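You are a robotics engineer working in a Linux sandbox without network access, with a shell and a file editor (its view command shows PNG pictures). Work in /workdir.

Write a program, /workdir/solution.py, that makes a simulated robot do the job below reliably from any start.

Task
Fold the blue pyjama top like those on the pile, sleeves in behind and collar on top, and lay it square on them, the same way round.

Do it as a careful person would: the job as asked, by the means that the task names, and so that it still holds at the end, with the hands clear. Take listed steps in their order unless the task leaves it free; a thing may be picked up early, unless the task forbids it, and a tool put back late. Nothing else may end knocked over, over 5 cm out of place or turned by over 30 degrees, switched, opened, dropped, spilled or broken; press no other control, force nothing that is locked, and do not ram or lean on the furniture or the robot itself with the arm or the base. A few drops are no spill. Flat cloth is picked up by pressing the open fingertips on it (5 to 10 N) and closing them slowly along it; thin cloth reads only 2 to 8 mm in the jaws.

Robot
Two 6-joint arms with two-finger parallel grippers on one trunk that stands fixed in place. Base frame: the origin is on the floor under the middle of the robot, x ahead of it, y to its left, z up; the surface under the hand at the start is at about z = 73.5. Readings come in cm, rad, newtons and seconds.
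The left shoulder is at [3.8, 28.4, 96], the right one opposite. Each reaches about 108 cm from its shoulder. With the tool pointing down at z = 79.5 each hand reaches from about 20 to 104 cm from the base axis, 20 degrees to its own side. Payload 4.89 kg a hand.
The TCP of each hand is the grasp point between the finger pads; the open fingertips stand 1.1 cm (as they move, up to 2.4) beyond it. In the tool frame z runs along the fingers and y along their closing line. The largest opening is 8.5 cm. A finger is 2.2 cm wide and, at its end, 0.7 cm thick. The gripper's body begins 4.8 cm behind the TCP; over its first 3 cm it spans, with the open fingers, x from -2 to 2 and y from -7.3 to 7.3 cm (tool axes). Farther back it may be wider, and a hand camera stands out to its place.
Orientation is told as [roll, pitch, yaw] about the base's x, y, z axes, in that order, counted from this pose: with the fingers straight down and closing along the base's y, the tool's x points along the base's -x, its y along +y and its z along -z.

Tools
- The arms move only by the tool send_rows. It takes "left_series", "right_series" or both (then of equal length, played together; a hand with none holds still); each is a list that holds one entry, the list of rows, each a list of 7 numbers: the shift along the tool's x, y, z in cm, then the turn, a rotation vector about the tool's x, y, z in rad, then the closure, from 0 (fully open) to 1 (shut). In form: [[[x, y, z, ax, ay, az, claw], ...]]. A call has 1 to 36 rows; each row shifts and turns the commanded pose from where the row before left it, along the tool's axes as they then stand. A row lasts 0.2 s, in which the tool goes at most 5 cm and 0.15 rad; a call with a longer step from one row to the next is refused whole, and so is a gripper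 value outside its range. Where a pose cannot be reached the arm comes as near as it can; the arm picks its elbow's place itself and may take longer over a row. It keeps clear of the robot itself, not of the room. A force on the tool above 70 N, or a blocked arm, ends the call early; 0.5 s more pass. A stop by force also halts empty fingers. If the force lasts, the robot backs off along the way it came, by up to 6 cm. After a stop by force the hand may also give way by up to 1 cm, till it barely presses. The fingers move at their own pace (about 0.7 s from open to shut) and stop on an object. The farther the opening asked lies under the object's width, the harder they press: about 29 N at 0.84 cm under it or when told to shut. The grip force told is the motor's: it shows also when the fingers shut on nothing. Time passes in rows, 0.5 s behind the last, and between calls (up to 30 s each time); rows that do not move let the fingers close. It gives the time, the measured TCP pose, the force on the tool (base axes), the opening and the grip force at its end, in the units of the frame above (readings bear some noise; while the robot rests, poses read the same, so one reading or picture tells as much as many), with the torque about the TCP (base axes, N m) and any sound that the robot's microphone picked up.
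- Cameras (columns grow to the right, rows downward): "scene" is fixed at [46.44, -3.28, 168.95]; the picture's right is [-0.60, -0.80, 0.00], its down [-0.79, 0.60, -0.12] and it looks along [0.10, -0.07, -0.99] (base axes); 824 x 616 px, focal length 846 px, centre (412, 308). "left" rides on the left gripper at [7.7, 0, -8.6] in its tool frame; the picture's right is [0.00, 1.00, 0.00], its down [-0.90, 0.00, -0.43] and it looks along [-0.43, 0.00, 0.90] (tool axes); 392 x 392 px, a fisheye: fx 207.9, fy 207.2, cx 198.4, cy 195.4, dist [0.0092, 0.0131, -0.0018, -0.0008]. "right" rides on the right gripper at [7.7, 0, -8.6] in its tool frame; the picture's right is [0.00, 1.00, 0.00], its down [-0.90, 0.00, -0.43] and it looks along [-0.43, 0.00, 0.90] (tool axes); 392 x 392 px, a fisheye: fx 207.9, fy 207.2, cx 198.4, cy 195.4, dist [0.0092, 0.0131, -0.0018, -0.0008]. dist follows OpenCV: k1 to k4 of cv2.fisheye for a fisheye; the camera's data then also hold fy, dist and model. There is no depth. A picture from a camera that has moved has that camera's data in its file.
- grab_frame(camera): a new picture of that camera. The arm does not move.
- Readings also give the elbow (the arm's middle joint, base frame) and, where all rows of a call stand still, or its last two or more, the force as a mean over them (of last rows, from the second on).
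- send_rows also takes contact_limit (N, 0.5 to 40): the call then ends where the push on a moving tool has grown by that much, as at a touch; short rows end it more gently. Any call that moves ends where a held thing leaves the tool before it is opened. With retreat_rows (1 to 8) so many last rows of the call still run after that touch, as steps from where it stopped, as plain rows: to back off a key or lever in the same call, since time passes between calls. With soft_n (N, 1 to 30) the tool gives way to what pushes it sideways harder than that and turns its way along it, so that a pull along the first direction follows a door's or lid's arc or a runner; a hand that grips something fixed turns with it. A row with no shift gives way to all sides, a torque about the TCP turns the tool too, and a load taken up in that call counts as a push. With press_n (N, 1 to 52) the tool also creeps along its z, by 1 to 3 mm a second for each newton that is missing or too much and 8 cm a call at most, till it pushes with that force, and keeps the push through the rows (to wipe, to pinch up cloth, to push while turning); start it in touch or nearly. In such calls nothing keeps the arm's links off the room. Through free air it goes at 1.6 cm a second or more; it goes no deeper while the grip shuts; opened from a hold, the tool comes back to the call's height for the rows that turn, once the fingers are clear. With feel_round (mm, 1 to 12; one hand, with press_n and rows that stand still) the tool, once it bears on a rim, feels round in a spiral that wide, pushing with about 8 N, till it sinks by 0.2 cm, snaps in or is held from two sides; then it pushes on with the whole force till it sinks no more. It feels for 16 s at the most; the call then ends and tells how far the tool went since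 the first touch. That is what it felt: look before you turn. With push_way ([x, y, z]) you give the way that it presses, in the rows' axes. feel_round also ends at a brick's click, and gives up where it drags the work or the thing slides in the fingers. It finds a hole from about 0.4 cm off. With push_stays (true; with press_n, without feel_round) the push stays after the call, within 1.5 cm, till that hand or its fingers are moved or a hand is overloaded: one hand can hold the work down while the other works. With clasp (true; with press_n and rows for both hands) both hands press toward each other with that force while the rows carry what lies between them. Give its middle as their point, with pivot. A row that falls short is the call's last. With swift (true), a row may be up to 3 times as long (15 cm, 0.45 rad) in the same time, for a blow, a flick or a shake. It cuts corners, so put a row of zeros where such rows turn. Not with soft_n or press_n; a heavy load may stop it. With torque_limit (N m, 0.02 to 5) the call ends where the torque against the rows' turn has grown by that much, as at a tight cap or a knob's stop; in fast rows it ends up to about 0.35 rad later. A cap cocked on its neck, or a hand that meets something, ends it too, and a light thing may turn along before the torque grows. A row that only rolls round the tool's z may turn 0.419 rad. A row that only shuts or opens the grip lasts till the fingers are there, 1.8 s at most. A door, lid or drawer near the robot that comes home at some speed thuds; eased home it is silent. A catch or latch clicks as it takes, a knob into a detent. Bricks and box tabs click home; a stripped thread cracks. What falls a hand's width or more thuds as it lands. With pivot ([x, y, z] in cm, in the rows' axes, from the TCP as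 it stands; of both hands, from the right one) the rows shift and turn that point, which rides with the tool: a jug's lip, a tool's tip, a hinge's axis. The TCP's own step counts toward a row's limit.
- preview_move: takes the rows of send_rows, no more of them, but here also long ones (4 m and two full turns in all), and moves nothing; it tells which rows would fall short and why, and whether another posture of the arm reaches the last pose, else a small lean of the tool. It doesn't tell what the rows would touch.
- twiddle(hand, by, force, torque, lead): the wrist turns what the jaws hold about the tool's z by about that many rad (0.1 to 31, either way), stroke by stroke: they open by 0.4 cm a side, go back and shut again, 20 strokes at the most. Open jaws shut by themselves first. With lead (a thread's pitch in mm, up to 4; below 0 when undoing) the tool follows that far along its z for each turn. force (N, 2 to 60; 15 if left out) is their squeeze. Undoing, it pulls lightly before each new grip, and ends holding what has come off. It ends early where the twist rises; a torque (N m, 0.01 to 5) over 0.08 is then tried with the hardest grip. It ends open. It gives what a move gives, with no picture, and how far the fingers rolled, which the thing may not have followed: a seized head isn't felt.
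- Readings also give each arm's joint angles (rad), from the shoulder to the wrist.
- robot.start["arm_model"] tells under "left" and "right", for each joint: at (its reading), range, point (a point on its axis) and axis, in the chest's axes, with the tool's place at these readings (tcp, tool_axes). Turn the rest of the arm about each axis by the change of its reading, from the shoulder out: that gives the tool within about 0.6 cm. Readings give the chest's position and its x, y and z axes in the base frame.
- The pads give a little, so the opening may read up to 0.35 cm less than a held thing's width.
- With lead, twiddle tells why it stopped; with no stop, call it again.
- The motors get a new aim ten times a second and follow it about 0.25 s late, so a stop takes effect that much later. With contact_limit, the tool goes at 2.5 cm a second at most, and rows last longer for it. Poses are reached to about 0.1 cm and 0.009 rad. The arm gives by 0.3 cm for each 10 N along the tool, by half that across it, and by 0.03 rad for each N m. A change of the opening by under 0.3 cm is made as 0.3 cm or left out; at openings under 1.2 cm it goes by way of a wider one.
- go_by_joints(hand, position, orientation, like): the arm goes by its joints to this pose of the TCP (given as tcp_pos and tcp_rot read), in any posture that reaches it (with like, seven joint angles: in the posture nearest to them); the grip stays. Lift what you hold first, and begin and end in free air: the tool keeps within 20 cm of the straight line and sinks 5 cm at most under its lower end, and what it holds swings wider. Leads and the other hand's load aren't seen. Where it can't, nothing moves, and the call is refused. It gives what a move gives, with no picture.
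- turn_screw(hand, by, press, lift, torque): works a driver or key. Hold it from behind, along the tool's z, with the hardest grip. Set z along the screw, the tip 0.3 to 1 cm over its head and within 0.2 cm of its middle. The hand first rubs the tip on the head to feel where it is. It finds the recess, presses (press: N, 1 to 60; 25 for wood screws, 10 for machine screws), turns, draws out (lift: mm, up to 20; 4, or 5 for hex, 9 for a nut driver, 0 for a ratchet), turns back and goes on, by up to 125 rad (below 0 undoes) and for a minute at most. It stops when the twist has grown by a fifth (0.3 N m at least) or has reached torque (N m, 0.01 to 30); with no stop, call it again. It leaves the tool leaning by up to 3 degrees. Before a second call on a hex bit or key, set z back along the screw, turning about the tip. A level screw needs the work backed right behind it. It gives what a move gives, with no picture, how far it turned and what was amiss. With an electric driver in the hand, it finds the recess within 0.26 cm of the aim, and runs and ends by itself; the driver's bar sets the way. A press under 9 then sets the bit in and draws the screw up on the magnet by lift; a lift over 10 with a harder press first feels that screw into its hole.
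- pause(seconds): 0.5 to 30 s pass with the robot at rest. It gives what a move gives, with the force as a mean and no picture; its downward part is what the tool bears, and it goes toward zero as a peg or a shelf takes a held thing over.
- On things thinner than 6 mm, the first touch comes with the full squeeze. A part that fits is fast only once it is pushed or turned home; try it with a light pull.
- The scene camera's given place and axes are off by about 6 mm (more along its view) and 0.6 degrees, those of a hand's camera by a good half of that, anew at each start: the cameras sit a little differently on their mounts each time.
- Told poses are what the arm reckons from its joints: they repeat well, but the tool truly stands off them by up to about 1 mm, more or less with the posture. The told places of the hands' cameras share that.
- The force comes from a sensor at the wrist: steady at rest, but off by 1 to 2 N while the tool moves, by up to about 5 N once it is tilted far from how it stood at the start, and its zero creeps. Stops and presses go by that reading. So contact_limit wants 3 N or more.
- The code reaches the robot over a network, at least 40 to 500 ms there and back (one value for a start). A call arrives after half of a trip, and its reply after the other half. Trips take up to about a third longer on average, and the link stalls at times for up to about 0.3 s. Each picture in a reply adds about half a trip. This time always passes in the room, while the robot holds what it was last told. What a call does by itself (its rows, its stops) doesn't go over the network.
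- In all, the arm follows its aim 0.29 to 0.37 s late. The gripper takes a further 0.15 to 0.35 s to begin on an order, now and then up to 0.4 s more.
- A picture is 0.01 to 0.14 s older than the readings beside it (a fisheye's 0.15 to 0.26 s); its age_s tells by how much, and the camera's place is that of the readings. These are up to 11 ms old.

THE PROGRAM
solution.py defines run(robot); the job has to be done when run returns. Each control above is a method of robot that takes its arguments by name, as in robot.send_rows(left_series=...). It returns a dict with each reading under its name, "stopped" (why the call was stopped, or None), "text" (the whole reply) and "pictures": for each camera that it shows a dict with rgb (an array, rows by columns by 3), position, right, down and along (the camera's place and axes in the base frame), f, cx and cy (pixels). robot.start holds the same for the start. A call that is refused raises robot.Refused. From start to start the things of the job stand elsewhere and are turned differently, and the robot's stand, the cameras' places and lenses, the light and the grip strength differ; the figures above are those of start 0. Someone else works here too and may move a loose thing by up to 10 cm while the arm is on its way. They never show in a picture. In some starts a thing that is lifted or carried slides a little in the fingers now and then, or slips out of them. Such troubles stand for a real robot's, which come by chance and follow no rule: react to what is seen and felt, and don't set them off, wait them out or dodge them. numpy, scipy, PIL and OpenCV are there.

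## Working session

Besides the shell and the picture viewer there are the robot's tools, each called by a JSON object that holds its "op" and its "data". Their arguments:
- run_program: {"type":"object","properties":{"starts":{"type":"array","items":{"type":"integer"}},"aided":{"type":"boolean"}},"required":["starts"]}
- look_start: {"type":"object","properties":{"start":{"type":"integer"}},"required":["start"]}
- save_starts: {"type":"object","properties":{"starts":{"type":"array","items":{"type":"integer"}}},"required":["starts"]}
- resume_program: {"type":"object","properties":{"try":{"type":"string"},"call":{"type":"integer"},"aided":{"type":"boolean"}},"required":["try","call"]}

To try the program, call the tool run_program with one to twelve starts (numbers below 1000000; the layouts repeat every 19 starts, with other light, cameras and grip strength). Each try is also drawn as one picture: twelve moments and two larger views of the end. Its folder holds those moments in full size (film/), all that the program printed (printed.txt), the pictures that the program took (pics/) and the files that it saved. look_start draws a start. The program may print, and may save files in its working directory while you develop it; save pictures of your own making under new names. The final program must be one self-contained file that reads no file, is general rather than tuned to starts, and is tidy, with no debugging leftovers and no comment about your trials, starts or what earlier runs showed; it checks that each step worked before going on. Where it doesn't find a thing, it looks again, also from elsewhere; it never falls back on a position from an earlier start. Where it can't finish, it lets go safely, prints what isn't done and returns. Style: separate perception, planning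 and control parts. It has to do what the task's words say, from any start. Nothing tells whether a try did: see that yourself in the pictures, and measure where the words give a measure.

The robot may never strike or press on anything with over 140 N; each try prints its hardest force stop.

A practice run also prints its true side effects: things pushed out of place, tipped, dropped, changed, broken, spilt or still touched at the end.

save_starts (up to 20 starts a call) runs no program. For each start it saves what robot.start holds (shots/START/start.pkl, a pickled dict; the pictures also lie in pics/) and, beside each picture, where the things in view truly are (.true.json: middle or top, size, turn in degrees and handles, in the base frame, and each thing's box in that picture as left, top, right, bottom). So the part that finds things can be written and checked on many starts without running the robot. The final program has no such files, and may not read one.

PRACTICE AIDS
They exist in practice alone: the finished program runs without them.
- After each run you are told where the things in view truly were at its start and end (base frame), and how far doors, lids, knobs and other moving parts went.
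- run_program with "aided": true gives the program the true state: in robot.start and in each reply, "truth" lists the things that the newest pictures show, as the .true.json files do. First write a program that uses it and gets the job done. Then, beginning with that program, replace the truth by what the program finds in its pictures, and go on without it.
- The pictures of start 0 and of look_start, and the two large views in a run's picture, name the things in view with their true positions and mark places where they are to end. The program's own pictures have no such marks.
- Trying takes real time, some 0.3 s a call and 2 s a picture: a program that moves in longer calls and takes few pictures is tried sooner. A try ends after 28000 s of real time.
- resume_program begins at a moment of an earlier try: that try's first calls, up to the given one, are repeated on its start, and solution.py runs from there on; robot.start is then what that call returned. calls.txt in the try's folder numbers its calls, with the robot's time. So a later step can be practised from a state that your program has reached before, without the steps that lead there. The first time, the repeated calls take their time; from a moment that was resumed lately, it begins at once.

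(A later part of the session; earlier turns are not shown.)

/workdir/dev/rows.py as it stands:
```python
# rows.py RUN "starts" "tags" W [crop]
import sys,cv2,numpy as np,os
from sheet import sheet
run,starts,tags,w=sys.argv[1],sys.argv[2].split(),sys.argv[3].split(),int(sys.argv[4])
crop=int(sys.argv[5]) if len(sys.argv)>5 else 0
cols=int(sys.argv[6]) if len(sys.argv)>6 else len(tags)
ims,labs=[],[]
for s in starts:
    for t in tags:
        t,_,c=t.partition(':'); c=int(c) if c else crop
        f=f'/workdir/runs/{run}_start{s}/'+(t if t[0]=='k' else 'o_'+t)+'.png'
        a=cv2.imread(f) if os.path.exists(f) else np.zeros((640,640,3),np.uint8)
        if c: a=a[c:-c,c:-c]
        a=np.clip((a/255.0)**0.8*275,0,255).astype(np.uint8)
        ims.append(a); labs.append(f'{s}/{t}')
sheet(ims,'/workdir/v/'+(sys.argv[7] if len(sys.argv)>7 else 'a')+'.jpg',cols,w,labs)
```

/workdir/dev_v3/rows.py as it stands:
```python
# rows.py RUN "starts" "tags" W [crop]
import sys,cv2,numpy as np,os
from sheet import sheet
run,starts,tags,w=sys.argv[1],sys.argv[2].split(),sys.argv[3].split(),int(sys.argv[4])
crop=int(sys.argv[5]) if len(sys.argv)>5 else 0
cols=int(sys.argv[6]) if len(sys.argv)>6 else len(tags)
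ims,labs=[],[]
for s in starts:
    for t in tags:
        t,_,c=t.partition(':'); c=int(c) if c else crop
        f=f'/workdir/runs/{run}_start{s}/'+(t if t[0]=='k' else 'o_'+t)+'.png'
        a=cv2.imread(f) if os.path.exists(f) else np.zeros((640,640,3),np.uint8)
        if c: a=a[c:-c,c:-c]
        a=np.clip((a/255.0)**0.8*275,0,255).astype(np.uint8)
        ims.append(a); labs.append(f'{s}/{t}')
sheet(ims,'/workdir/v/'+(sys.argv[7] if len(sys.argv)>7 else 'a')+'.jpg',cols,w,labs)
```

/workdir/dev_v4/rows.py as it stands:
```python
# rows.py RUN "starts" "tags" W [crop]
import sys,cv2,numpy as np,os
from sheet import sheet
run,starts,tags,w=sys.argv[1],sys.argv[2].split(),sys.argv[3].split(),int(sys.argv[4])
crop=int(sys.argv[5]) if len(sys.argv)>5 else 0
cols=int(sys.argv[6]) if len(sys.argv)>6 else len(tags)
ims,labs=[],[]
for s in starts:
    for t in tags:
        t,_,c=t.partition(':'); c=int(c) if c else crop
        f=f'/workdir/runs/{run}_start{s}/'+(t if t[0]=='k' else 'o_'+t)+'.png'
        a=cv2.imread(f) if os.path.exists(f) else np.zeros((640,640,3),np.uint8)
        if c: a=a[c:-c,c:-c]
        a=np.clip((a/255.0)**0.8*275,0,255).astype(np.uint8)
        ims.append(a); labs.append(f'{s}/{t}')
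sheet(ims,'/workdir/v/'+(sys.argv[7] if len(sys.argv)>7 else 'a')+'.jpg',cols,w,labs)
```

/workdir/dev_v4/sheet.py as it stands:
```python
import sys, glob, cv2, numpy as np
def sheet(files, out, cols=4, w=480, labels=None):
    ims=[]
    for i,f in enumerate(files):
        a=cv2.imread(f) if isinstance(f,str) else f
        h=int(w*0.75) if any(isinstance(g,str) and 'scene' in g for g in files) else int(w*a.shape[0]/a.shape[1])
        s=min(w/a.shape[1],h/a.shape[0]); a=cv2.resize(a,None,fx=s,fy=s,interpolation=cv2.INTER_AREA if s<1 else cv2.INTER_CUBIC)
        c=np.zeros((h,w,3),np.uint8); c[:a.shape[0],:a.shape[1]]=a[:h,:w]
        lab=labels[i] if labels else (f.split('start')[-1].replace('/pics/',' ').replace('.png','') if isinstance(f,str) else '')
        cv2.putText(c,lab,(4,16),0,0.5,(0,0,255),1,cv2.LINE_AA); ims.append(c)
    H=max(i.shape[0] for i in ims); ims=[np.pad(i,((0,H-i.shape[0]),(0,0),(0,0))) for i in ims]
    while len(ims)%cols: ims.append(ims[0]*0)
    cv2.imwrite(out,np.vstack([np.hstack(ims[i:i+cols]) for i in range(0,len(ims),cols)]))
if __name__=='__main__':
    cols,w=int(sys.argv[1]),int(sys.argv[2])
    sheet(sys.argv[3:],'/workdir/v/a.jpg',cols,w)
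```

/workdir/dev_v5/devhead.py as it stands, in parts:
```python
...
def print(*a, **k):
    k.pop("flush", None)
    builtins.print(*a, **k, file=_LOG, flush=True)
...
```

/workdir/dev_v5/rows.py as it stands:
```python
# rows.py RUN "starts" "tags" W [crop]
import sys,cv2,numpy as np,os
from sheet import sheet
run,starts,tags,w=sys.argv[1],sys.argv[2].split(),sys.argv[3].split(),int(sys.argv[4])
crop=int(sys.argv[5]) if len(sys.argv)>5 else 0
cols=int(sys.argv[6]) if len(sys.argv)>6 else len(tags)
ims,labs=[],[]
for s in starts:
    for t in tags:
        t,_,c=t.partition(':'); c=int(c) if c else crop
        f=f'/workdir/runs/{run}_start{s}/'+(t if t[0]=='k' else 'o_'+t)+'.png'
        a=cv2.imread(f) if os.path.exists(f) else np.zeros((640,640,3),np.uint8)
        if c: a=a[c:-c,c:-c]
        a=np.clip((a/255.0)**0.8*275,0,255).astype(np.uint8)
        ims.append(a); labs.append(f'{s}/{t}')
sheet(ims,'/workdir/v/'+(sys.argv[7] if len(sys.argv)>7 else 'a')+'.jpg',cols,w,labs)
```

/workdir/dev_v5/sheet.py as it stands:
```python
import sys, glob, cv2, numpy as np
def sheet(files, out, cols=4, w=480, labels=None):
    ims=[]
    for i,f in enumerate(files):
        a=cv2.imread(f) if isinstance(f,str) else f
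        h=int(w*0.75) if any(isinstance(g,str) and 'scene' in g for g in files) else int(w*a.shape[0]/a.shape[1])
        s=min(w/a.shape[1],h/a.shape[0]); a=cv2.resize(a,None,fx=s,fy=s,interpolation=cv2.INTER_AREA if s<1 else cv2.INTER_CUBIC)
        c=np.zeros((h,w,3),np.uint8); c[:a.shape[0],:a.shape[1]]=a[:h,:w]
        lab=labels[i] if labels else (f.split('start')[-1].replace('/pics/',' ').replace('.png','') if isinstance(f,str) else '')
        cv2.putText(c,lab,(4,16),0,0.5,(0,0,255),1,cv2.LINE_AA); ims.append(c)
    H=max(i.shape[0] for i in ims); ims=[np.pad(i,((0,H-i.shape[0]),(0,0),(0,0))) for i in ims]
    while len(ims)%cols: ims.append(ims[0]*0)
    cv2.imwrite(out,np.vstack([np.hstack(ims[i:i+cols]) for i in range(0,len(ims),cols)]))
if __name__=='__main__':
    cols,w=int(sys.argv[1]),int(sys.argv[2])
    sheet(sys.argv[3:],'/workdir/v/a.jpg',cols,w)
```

View /workdir/v/a.jpg

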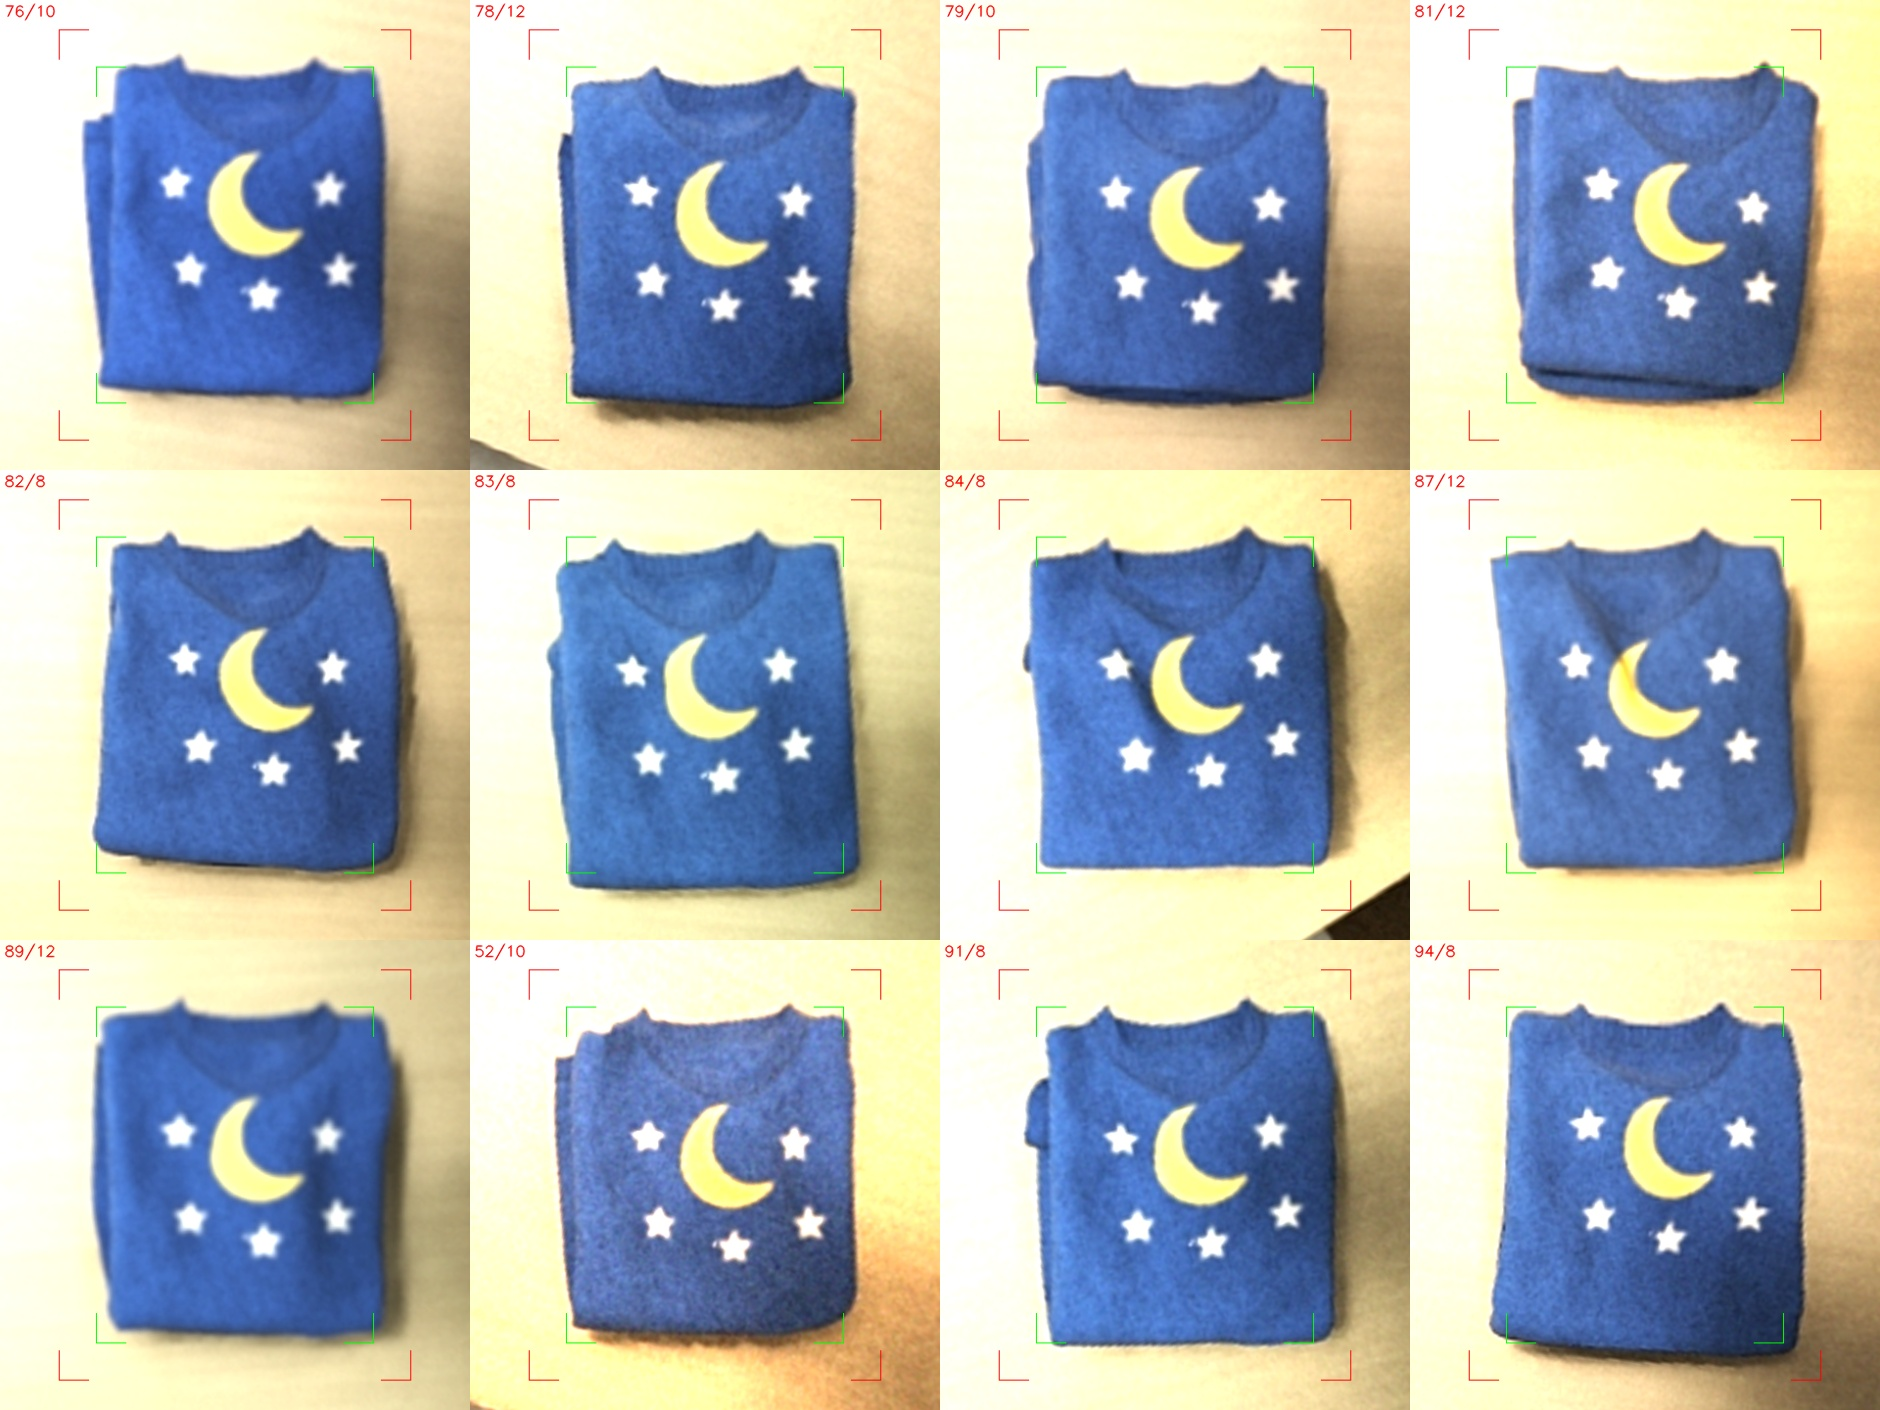

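View /workdir/v/b.jpg

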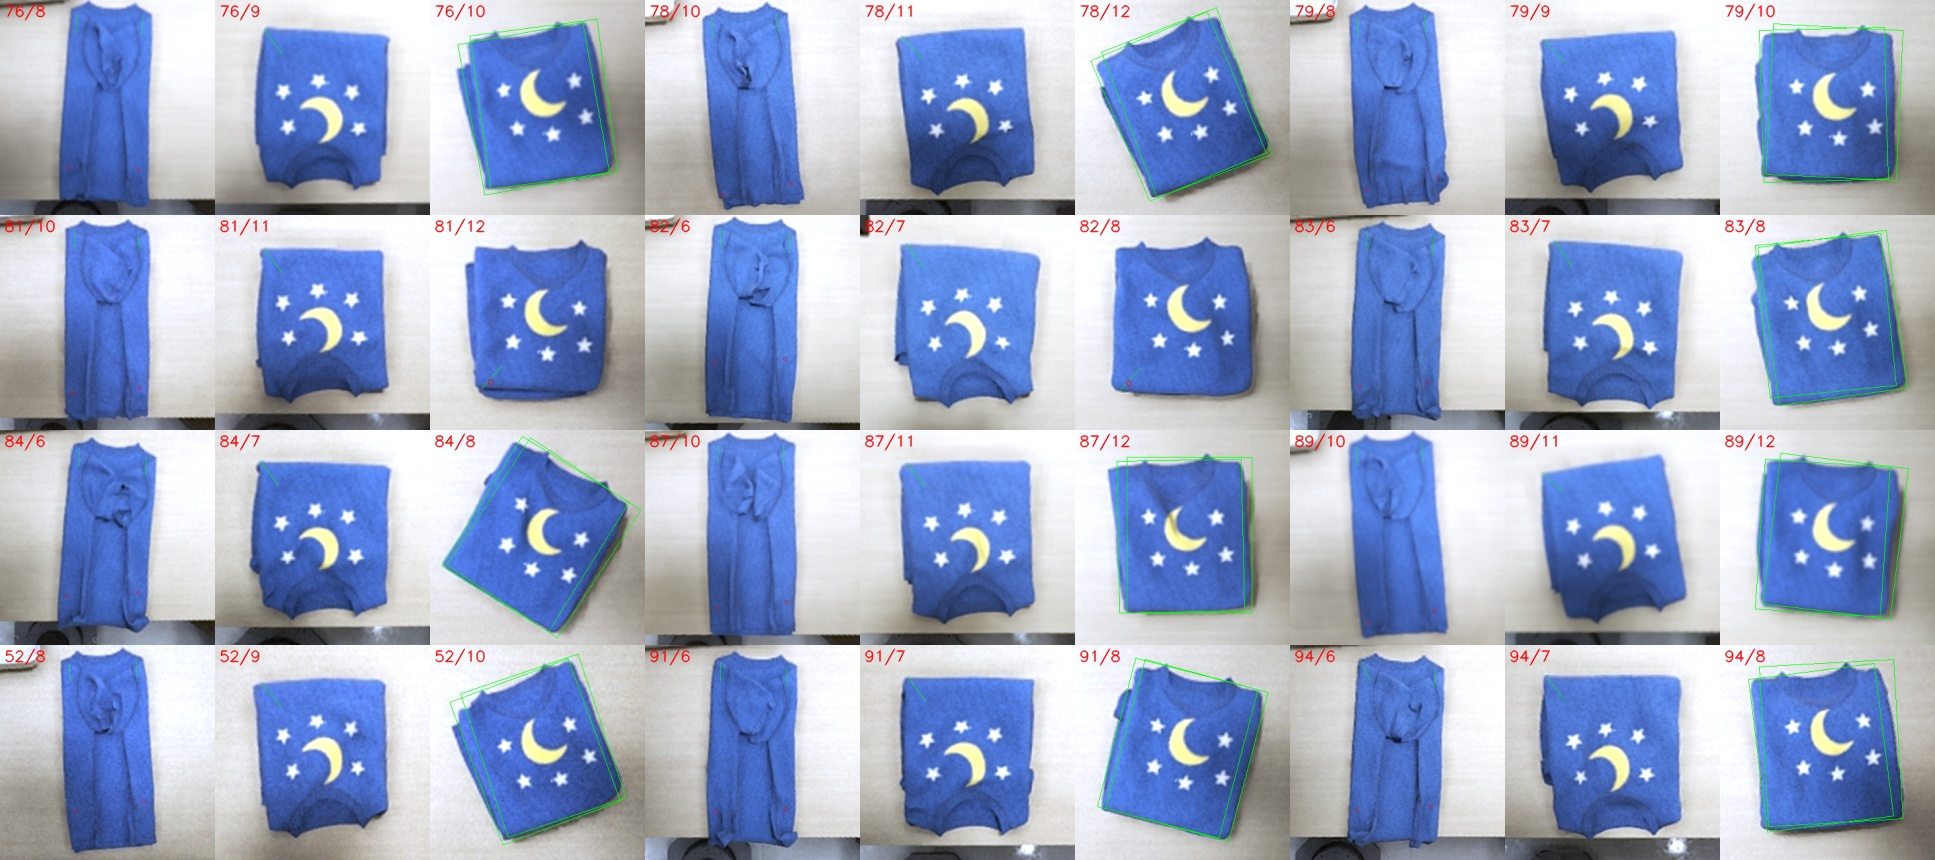

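```bash
cd /workdir/dev; cat > w7.py <<'EOF'
import sys,re,glob,numpy as np
np.set_printoptions(precision=1,suppress=True,linewidth=220,floatmode='fixed')
num=lambda l:[float(x) for x in re.findall(r'-?\d+\.?\d*(?:e-?\d+)?',l)]
for run in sys.argv[1:]:
  for d in sorted(glob.glob(f'/workdir/runs/{run}_start*'),key=lambda d:int(d.split('start')[-1])):
    L=open(d+'/log.txt').read().split('\n'); g=lambda k:[num(l) for l in L if l.startswith(k)]
    if not g('STRIP'): continue
    s=g('SITE')[0]; near=s[3]; F=np.array([f[:5] for f in g('FLAT')[1:]]); st=g('STRIP')[-1]; sd=g('SIDE')[-2:]
    print(d.split('/')[-1][:3],d.split('start')[-1].rjust(3),'site %.0f %.0f %.1f'%(s[0]-near,s[1],s[2]),'flat x-site',F[:,0]-s[0],'tip',(F[:,0]+F[:,3]-s[0])[-1].round(1),'strip hem-near %.1f L %.1f'%(st[0]-near,st[3]),'R',np.array(sd[0][1:])[[0,2,4,7,9]],'L',np.array(sd[1][1:])[[0,2,4,7,9]])
EOF
python3 w7.py 021 022; python3 rows.py 022 "83 84 91 94" "3 4 5 6" 330 40 4 b; python3 rows.py 022 "79" "5 6 7 8" 330 40 4 c
```

```text
021  42 site 0 -16 0.0 flat x-site [35.9  6.0  9.8 -0.4 -0.9] tip 42.3 strip hem-near -1.3 L 43.9 R [-9.2 -9.6 -9.3 -9.2 -8.6] L [8.5 8.8 8.9 8.4 7.7]
021  45 site 0 -24 0.0 flat x-site [ 0.4 -1.2 -0.8 -0.9 -1.0 -1.0] tip 42.3 strip hem-near -1.1 L 43.5 R [-10.1  -9.8  -9.7  -9.3  -9.6] L [8.9 8.9 8.9 8.8 8.6]
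021  47 site 4 -24 0.1 flat x-site [ 0.8 -0.7  0.0 -0.6  0.7 -0.2] tip 42.9 strip hem-near 3.5 L 43.2 R [-9.6 -9.8 -9.7 -9.1 -9.0] L [8.4 8.6 8.7 8.5 8.5]
021  48 site 4 -16 0.0 flat x-site [ 0.0 -1.8 -0.0 -0.5 -0.2 -0.5] tip 42.0 strip hem-near 3.2 L 42.8 R [-9.0 -9.3 -9.0 -9.1 -9.0] L [8.7 9.1 9.3 9.4 9.4]
021  53 site 0 -14 0.0 flat x-site [-0.2 -0.7] tip 42.3 strip hem-near -1.3 L 43.6 R [ -9.6  -9.8 -10.1  -9.4  -9.3] L [8.7 9.0 9.0 8.5 8.2]
021  54 site 2 -26 0.1 flat x-site [ 0.8 -1.1] tip 40.8 strip hem-near 0.6 L 42.2 R [ -9.6 -10.2 -10.3  -9.6  -9.0] L [8.8 9.4 9.7 9.5 9.2]
021  57 site 0 -8 0.0 flat x-site [ 0.2 -1.4 -1.0 -0.6 22.9  7.8 -0.0 -0.8 -0.2 -0.6  0.4 -1.1] tip 41.8 strip hem-near -1.1 L 43.1 R [-9.6 -9.8 -9.5 -8.7 -8.7] L [8.8 9.1 9.3 9.5 9.6]
021  58 site 2 -26 0.1 flat x-site [-0.0 -1.2  1.1 -0.5  1.2 -0.2] tip 43.2 strip hem-near 1.6 L 43.5 R [-9.1 -9.2 -9.3 -9.4 -9.3] L [8.8 9.0 9.1 8.9 8.4]
021  69 site 1 -10 0.0 flat x-site [ 0.3 -1.6 -0.2 -0.6] tip 42.9 strip hem-near 0.2 L 43.9 R [ -9.8 -10.3 -10.4 -10.1  -9.6] L [8.6 8.8 8.7 8.8 8.7]
021  74 site 2 -14 0.1 flat x-site [ 3.2  3.0  2.4 11.0  0.9 -0.4] tip 42.0 strip hem-near 1.3 L 43.1 R [ -9.7 -10.3  -9.8  -9.4  -9.1] L [8.5 8.9 9.0 8.6 8.1]
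021  75 site 0 -22 0.0 flat x-site [-0.1 -0.7 -0.6 -0.8] tip 43.0 strip hem-near -1.0 L 44.0 R [-9.7 -9.4 -9.2 -8.8 -8.7] L [8.7 9.3 9.4 9.4 9.3]
022  52 site 4 -18 0.1 flat x-site [ 1.2 -1.1 -0.1 -0.6] tip 41.7 strip hem-near 3.2 L 42.8 R [-9.3 -9.7 -9.5 -9.5 -9.1] L [8.8 9.2 9.1 8.7 8.7]
022  76 site 0 -8 0.0 flat x-site [ 0.1 -1.6 -0.6 -0.7] tip 42.2 strip hem-near -0.8 L 43.1 R [-10.1  -9.9  -9.3  -9.2  -9.0] L [8.9 9.1 8.8 8.4 8.2]
022  78 site 4 -20 0.1 flat x-site [ 1.6 -1.2  1.1 -0.2  1.0 -0.4] tip 42.5 strip hem-near 3.3 L 43.2 R [-9.0 -9.0 -9.3 -9.4 -9.4] L [8.8 9.1 9.1 9.0 8.7]
022  79 site 3 -26 0.1 flat x-site [ 0.2 -1.0  0.3 -0.0] tip 43.1 strip hem-near 3.0 L 43.1 R [-9.7 -9.9 -9.8 -9.6 -9.5] L [8.8 9.6 9.4 8.8 8.4]
022  81 site 1 -20 0.0 flat x-site [ 0.6 -1.0 -0.6 -0.7 -0.6 -0.3] tip 42.1 strip hem-near 0.4 L 42.8 R [-8.9 -9.4 -9.3 -9.2 -8.8] L [8.2 8.3 8.5 8.7 8.9]
022  82 site 3 -16 0.0 flat x-site [ 0.0 -1.4] tip 41.3 strip hem-near 0.9 L 43.2 R [ -9.5 -10.2  -9.9  -9.5  -9.0] L [8.8 9.3 9.3 9.0 8.9]
022  83 site 0 -16 0.0 flat x-site [ 0.0 -0.4] tip 41.4 strip hem-near -0.5 L 41.5 R [-9.4 -9.3 -9.5 -9.6 -9.4] L [8.9 9.3 9.4 8.8 8.4]
022  84 site 0 -18 0.0 flat x-site [0.1 0.2] tip 40.2 strip hem-near 0.1 L 40.3 R [-10.1 -10.1  -9.8  -9.6  -6.3] L [8.4 8.7 8.6 8.6 6.6]
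022  87 site 1 -20 0.0 flat x-site [-0.8 -1.0  0.2 -0.2  0.0 -0.4] tip 42.5 strip hem-near 0.1 L 43.6 R [-9.2 -9.6 -9.4 -8.9 -8.9] L [8.4 9.0 9.5 9.3 9.5]
022  89 site 4 -20 0.1 flat x-site [ 1.1 -1.2  1.0 -0.6  0.8 -0.4] tip 42.5 strip hem-near 3.4 L 43.0 R [-9.5 -9.7 -9.5 -9.1 -9.0] L [8.7 9.0 9.0 8.6 8.2]
022  91 site -1 -14 0.0 flat x-site [0.4 0.2] tip 41.0 strip hem-near -0.9 L 41.2 R [-10.0 -10.1  -9.5  -9.2  -8.2] L [8.3 8.9 8.8 9.0 8.2]
022  94 site -1 -22 0.0 flat x-site [0.4 0.4] tip 40.7 strip hem-near -1.2 L 40.7 R [-9.6 -9.9 -9.6 -9.4 -6.3] L [9.6 9.5 9.4 9.1 8.4]
```

View /workdir/v/b.jpg

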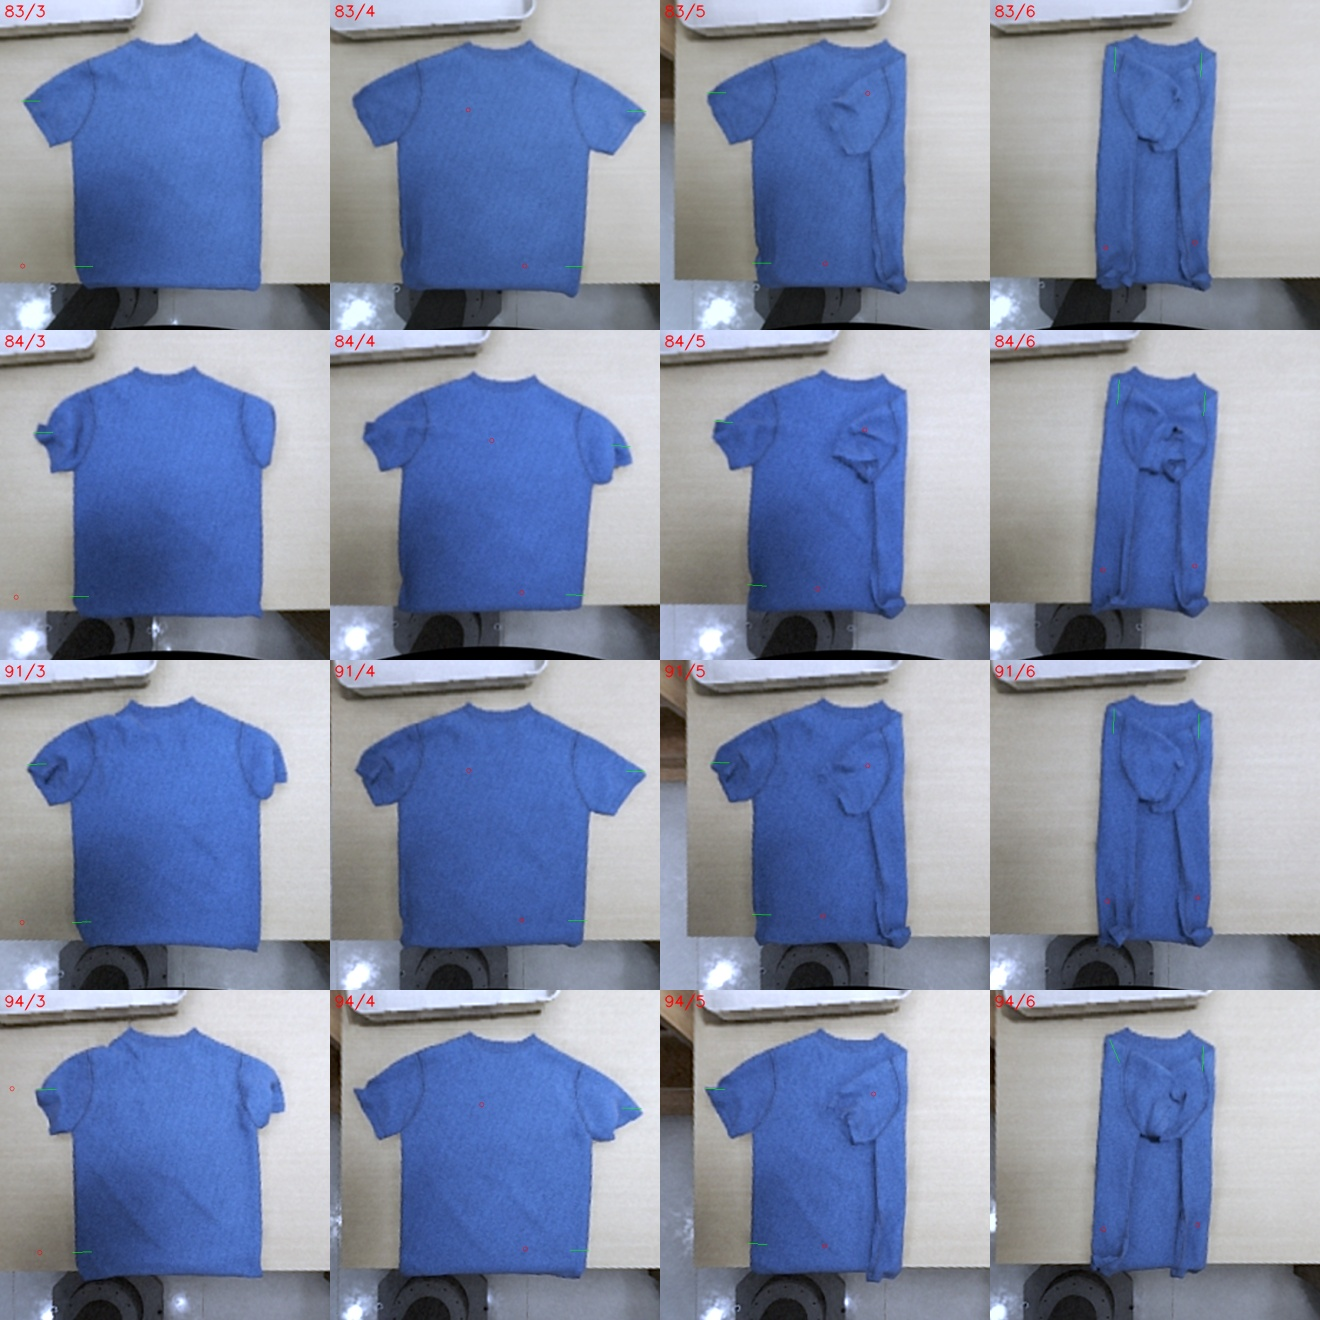

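```bash
cd /workdir/dev; wc -l *.py; cat a_geom.py
```

```text
   261 a_geom.py
   377 b_see.py
   410 c_plan.py
   184 d_ctl.py
    60 devhead.py
   204 e8.py
   326 e_job.py
     4 ed.py
    19 fake.py
     7 ld.py
    20 ortho.py
    21 p1.py
    32 p2.py
    29 p3.py
    10 p4.py
    20 p5.py
    13 p6.py
    20 p7.py
    11 p8.py
     7 pk.py
    16 rows.py
    20 s1.py
    16 sheet.py
    16 smoke.py
    16 t2.py
    18 t3.py
     7 t4.py
    55 t5.py
    13 t6.py
    17 t7.py
    32 t8.py
    20 t9.py
     3 tail.py
    16 tr.py
    10 u1.py
    16 u2.py
    16 u3.py
    24 u4.py
    17 u5.py
     8 u6.py
    22 u7.py
    19 u8.py
    12 v1.py
    20 v2.py
    13 v3.py
    23 w1.py
    29 w2.py
    25 w3.py
    17 w4.py
    17 w5.py
    28 w6.py
     9 w7.py
     6 x_5.py
    17 x_prev.py
    39 x_tow.py
  2687 total
"""Folds a pyjama top like those on its pile and lays it on them.

Lengths are in cm and angles in rad, in the robot's base frame.
"""
import itertools

import cv2
import numpy as np
from scipy import ndimage, optimize
from scipy.spatial import ConvexHull
from scipy.spatial.transform import Rotation

HANDS = ("left", "right")
TABLE_Z = 73.5
TIP = 2.4                   # how far the shut fingertips stand beyond the TCP
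JAW = 8.5                   # largest opening
TOUCH_Z = TABLE_Z + TIP     # height of the TCP with the shut fingertips on the table
UPRIGHT = np.zeros(2)       # no lean of the wrist

# Half the outline of the top as it lies flat: (from the hem toward the collar, from the middle line).
PATTERN = np.array([(0, 15.3), (25, 15.8), (25, 19.8), (32.3, 23.6), (37.5, 15.8), (41, 7), (42.7, 5.2), (41.9, 0)])
PATTERN = np.vstack([PATTERN, PATTERN[-2::-1] * [1, -1]])
TOP_LENGTH, BODY_WIDTH = PATTERN[:, 0].max(), 2 * PATTERN[0, 1]


class Trouble(Exception):
    """A step did not work out."""


class Missed(Trouble):
    """The cloth was not taken up, so the step can be tried again."""


class Spoilt(Trouble):
    """The cloth slipped or came to lie badly, so it has to be spread anew."""


class OutOfReach(Spoilt):
    """The cloth lies where the arms cannot do the next step."""


class Hidden(Spoilt):
    """The loose top is nowhere to be seen on the table."""


# --------------------------------------------------------------------------- geometry

def unit(v):
    return np.asarray(v, float) / max(np.linalg.norm(v), 1e-9)


def perp(v):
    return np.array([-v[1], v[0]])


def heading(v):
    return float(np.arctan2(v[1], v[0]))


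def direction(angle):
    return np.array([np.cos(angle), np.sin(angle)])


def wrap(angle):
    return (angle + np.pi) % (2 * np.pi) - np.pi


def distance(a, b):
    return float(np.linalg.norm(np.asarray(a, float) - b))


def excess(value):
    return np.maximum(value, 0.0)


def rim(polygon, pieces=6):
    """Points along the sides of a polygon."""
    share = np.arange(pieces)[:, None, None] / pieces
    return (polygon * (1 - share) + np.roll(polygon, 1, axis=0) * share).reshape(-1, 2)


def pose(xy, z, yaw=0.0, lean=UPRIGHT, gap=0.0):
    """A hand's pose: place, yaw, the way and angle that its wrist leans, and its opening."""
    return np.array([xy[0], xy[1], z, yaw, lean[0], lean[1], gap], float)


PARKED = {"left": pose((38.0, 40.0), TABLE_Z + 40, gap=JAW), "right": pose((38.0, -40.0), TABLE_Z + 40, gap=JAW)}


def changed(p, xy=None, z=None, yaw=None, lean=None, gap=None):
    q = np.array(p, float)
    for where, value in ((slice(0, 2), xy), (2, z), (3, yaw), (slice(4, 6), lean), (6, gap)):
        if value is not None:
            q[where] = value
    return q


def tool_axes(poses):
    """The tool's axes as matrix columns, for one pose or for rows of poses."""
    p = np.asarray(poses, float)
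    zero = np.zeros_like(p[..., 0])
    lean = Rotation.from_rotvec(np.stack([-p[..., 5], p[..., 4], zero], -1))
    spin = Rotation.from_rotvec(np.stack([zero, zero, p[..., 3]], -1))
    return (lean * spin).as_matrix() * [-1.0, 1.0, -1.0]


def densify(paths, step=4.8, turn=0.14):
    """Cuts the hands' equally long lists of poses into short steps, without the first poses."""
    rows = {hand: [] for hand in paths}
    for i in range(1, len(next(iter(paths.values())))):
        count = 1
        for path in paths.values():
            d = path[i] - path[i - 1]
            swing = np.hypot(d[3], np.hypot(d[4], d[5])) * 1.04
            count = max(count, int(np.ceil(np.linalg.norm(d[:3]) / step)), int(np.ceil(swing / turn)))
        for hand, path in paths.items():
            rows[hand] += [path[i - 1] + (path[i] - path[i - 1]) * (k + 1) / count for k in range(count)]
    return {hand: np.array(r) for hand, r in rows.items()}


def hull(points):
    return points[ConvexHull(points).vertices]


class Frame:
    """Axes on the table: `up` runs from a garment's hem to its collar, `across` to the left of that."""

    def __init__(self, origin, up):
        self.origin, self.up = np.array(origin[:2], float), unit(up)
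        self.across = perp(self.up)

    def at(self, along, across=0.0):
        return self.origin + np.multiply.outer(along, self.up) + np.multiply.outer(across, self.across)

    def of(self, xy):
        return (np.asarray(xy)[..., :2] - self.origin) @ np.array([self.up, self.across]).T

    def rectangle(self, length, width):
        return self.at(np.array([0, 0, length, length]), np.array([-1, 1, 1, -1]) * width / 2)

    def turned(self, angle, about):
        """The frame turned about the point that lies `about` cm up from its origin."""
        up = direction(heading(self.up) + angle)
        return Frame(self.at(about) - about * up, up)


class Block:
    """An upright obstacle on a convex ground plan."""

    def __init__(self, polygon, top):
        self.sides, self.top = ConvexHull(polygon).equations, top

    def beside(self, xy):
        return (xy @ self.sides[:, :2].T + self.sides[:, 2]).max(-1)

    def gap(self, points):
        out, over = self.beside(points[..., :2]), points[..., 2] - self.top
        return np.hypot(excess(out), excess(over)) - excess(-np.maximum(out, over))


class Camera:
    """One picture with its pinhole or fisheye model; `mount` corrects its place, its aim and its focal length."""

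    def __init__(self, data, mount=None):
        self.data = data
        self.rgb = np.asarray(data["rgb"])
        self.pos = np.array(data["position"], float)
        self.axes = np.array([data["right"], data["down"], data["along"]], float).T
        self.focal = np.array([data["f"], data.get("fy", data["f"])], float)
        if mount is not None:
            self.pos = self.pos + self.axes @ mount[:3]
            self.axes = self.axes @ Rotation.from_rotvec(mount[3:6]).as_matrix()
            self.focal *= 1 + mount[6]
        self.centre = np.array([data["cx"], data["cy"]], float) - 0.5
        self.dist = np.array(data["dist"], float) if data.get("model") == "fisheye" else None

    def _bend(self, angle):
        a2, k = np.minimum(angle, 1.5) ** 2, self.dist
        return 1 + a2 * (k[0] + a2 * (k[1] + a2 * (k[2] + a2 * k[3])))

    def project(self, points):
        q = (np.asarray(points, float) - self.pos) @ self.axes
        if self.dist is None:
            return q[..., :2] / np.maximum(q[..., 2:], 1e-3) * self.focal + self.centre
        radius = np.maximum(np.hypot(q[..., 0], q[..., 1]), 1e-9)
        angle = np.arctan2(radius, q[..., 2])
        return q[..., :2] * (angle * self._bend(angle) / radius)[..., None] * self.focal + self.centre

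    def on_plane(self, pixels, z):
        m = (np.asarray(pixels, float) - self.centre) / self.focal
        if self.dist is None:
            ray = np.concatenate([m, np.ones_like(m[..., :1])], -1)
        else:
            bent = angle = np.maximum(np.linalg.norm(m, axis=-1), 1e-9)
            for _ in range(8):
                angle = bent / self._bend(angle)
            ray = np.concatenate([m * (np.sin(angle) / bent)[..., None], np.cos(angle)[..., None]], -1)
        ray = ray @ self.axes.T
        return self.pos + ray * ((z - self.pos[2]) / ray[..., 2])[..., None]


class ArmModel:
    """Where an arm's links lie for given poses of its hand, with the elbow up."""

    RADII = np.array([6.5, 7.5, 4.8, 4.3, 4.3, 4.3, 2.4, 1.4, 2.6])
    FINGERS = 7

    def __init__(self, start, hand):
        model = start["arm_model"][hand]
        origin = np.array(start["chest position"], float)
        joints, axes = np.array(model["point"], float) + origin, np.array(model["axis"], float)
        side = axes[1]
        self.base = joints[0]
        self.upper, self.fore = (np.linalg.norm(v - (v @ side) * side)
                                 for v in (joints[3] - joints[0], joints[4] - joints[3]))
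        self.offsets = [(joints[i] - joints[0]) @ side for i in (1, 3, 5)]
        self.link = abs((joints[6] - joints[5]) @ axes[5])
        self.tool = abs((np.array(model["tcp"]) + origin - joints[5]) @ axes[6])

    def links(self, poses):
        """Returns the room left in the joints (cm, below 0 if none) and both ends of each link."""
        poses = np.atleast_2d(poses)
        tcp, axes = poses[:, :3], tool_axes(poses)
        x, y, z = axes[..., 0], axes[..., 1], axes[..., 2]
        wrist = tcp - self.tool * z
        v = wrist - self.base
        azimuth = np.arctan2(v[:, 1], v[:, 0]) - np.arcsin(np.clip(self.offsets[2] / np.hypot(v[:, 0], v[:, 1]), -1, 1))
        out = np.stack([np.cos(azimuth), np.sin(azimuth), 0 * azimuth], -1)
        side = np.stack([-out[:, 1], out[:, 0], out[:, 2]], -1)
        fifth = np.cross(z, side)
        fifth /= np.linalg.norm(fifth, axis=1, keepdims=True)
        knuckle = wrist - self.link * fifth
        ahead, above = ((knuckle - self.base) * out).sum(1), knuckle[:, 2] - self.base[2]
        span = np.hypot(ahead, above)
        rise = np.arctan2(above, ahead) + np.arccos(
            np.clip((span ** 2 + self.upper ** 2 - self.fore ** 2) / (2 * span * self.upper), -1, 1))
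        elbow = self.base + self.upper * (np.cos(rise)[:, None] * out + np.sin(rise)[:, None] * [0, 0, 1.0])
        spin = np.arctan2((np.cross(x, fifth) * -z).sum(1), -(x * fifth).sum(1))
        spin = poses[:, 3] - azimuth + wrap(spin - poses[:, 3] + azimuth)
        room = np.min([self.upper + self.fore - 1.2 - span, ahead - 14, np.hypot(v[:, 0], v[:, 1]) - 28.5,
                       25 * (2.85 - np.abs(spin)), 30 * (0.9 - np.abs((z * side).sum(1)))], axis=0)
        inward = side * np.sign(self.offsets[2])
        fore_end = knuckle + side * (self.offsets[1] - self.offsets[2])
        inner, outer = elbow + side * self.offsets[0], elbow + side * self.offsets[1]
        body, tips = (2.3 + poses[:, 6:] / 4) * y, excess(poses[:, 6:] / 2 - 0.3) * y
        ends = [(self.base + side * self.offsets[0], inner), (inner + 2 * inward, outer), (outer, fore_end),
                (fore_end - 2 * inward, knuckle), (knuckle - 2.5 * fifth, wrist), (wrist - 2.5 * z, tcp - 9 * z),
                (tcp - 6 * z - body, tcp - 6 * z + body), (tcp + z - tips - 0.01 * x, tcp + z + tips),
                (tcp - 10 * z, tcp - 8.8 * z + 8 * x)]
        return room, np.stack([e[0] for e in ends], 1), np.stack([e[1] for e in ends], 1)


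def link_gap(one, two):
    """The least distance between two arms' links, for each pair of poses."""
    points = one[1][:, :, None] + (one[2] - one[1])[:, :, None] * np.linspace(0, 1, 9)[:, None]
    along = (two[2] - two[1])[:, None, None]
    v = points[:, :, :, None] - two[1][:, None, None]
    share = np.clip((v * along).sum(-1) / (along * along).sum(-1), 0, 1)
    gaps = np.linalg.norm(v - share[..., None] * along, axis=-1).min(2)
    return (gaps - ArmModel.RADII[:, None] - ArmModel.RADII).min((1, 2))
```

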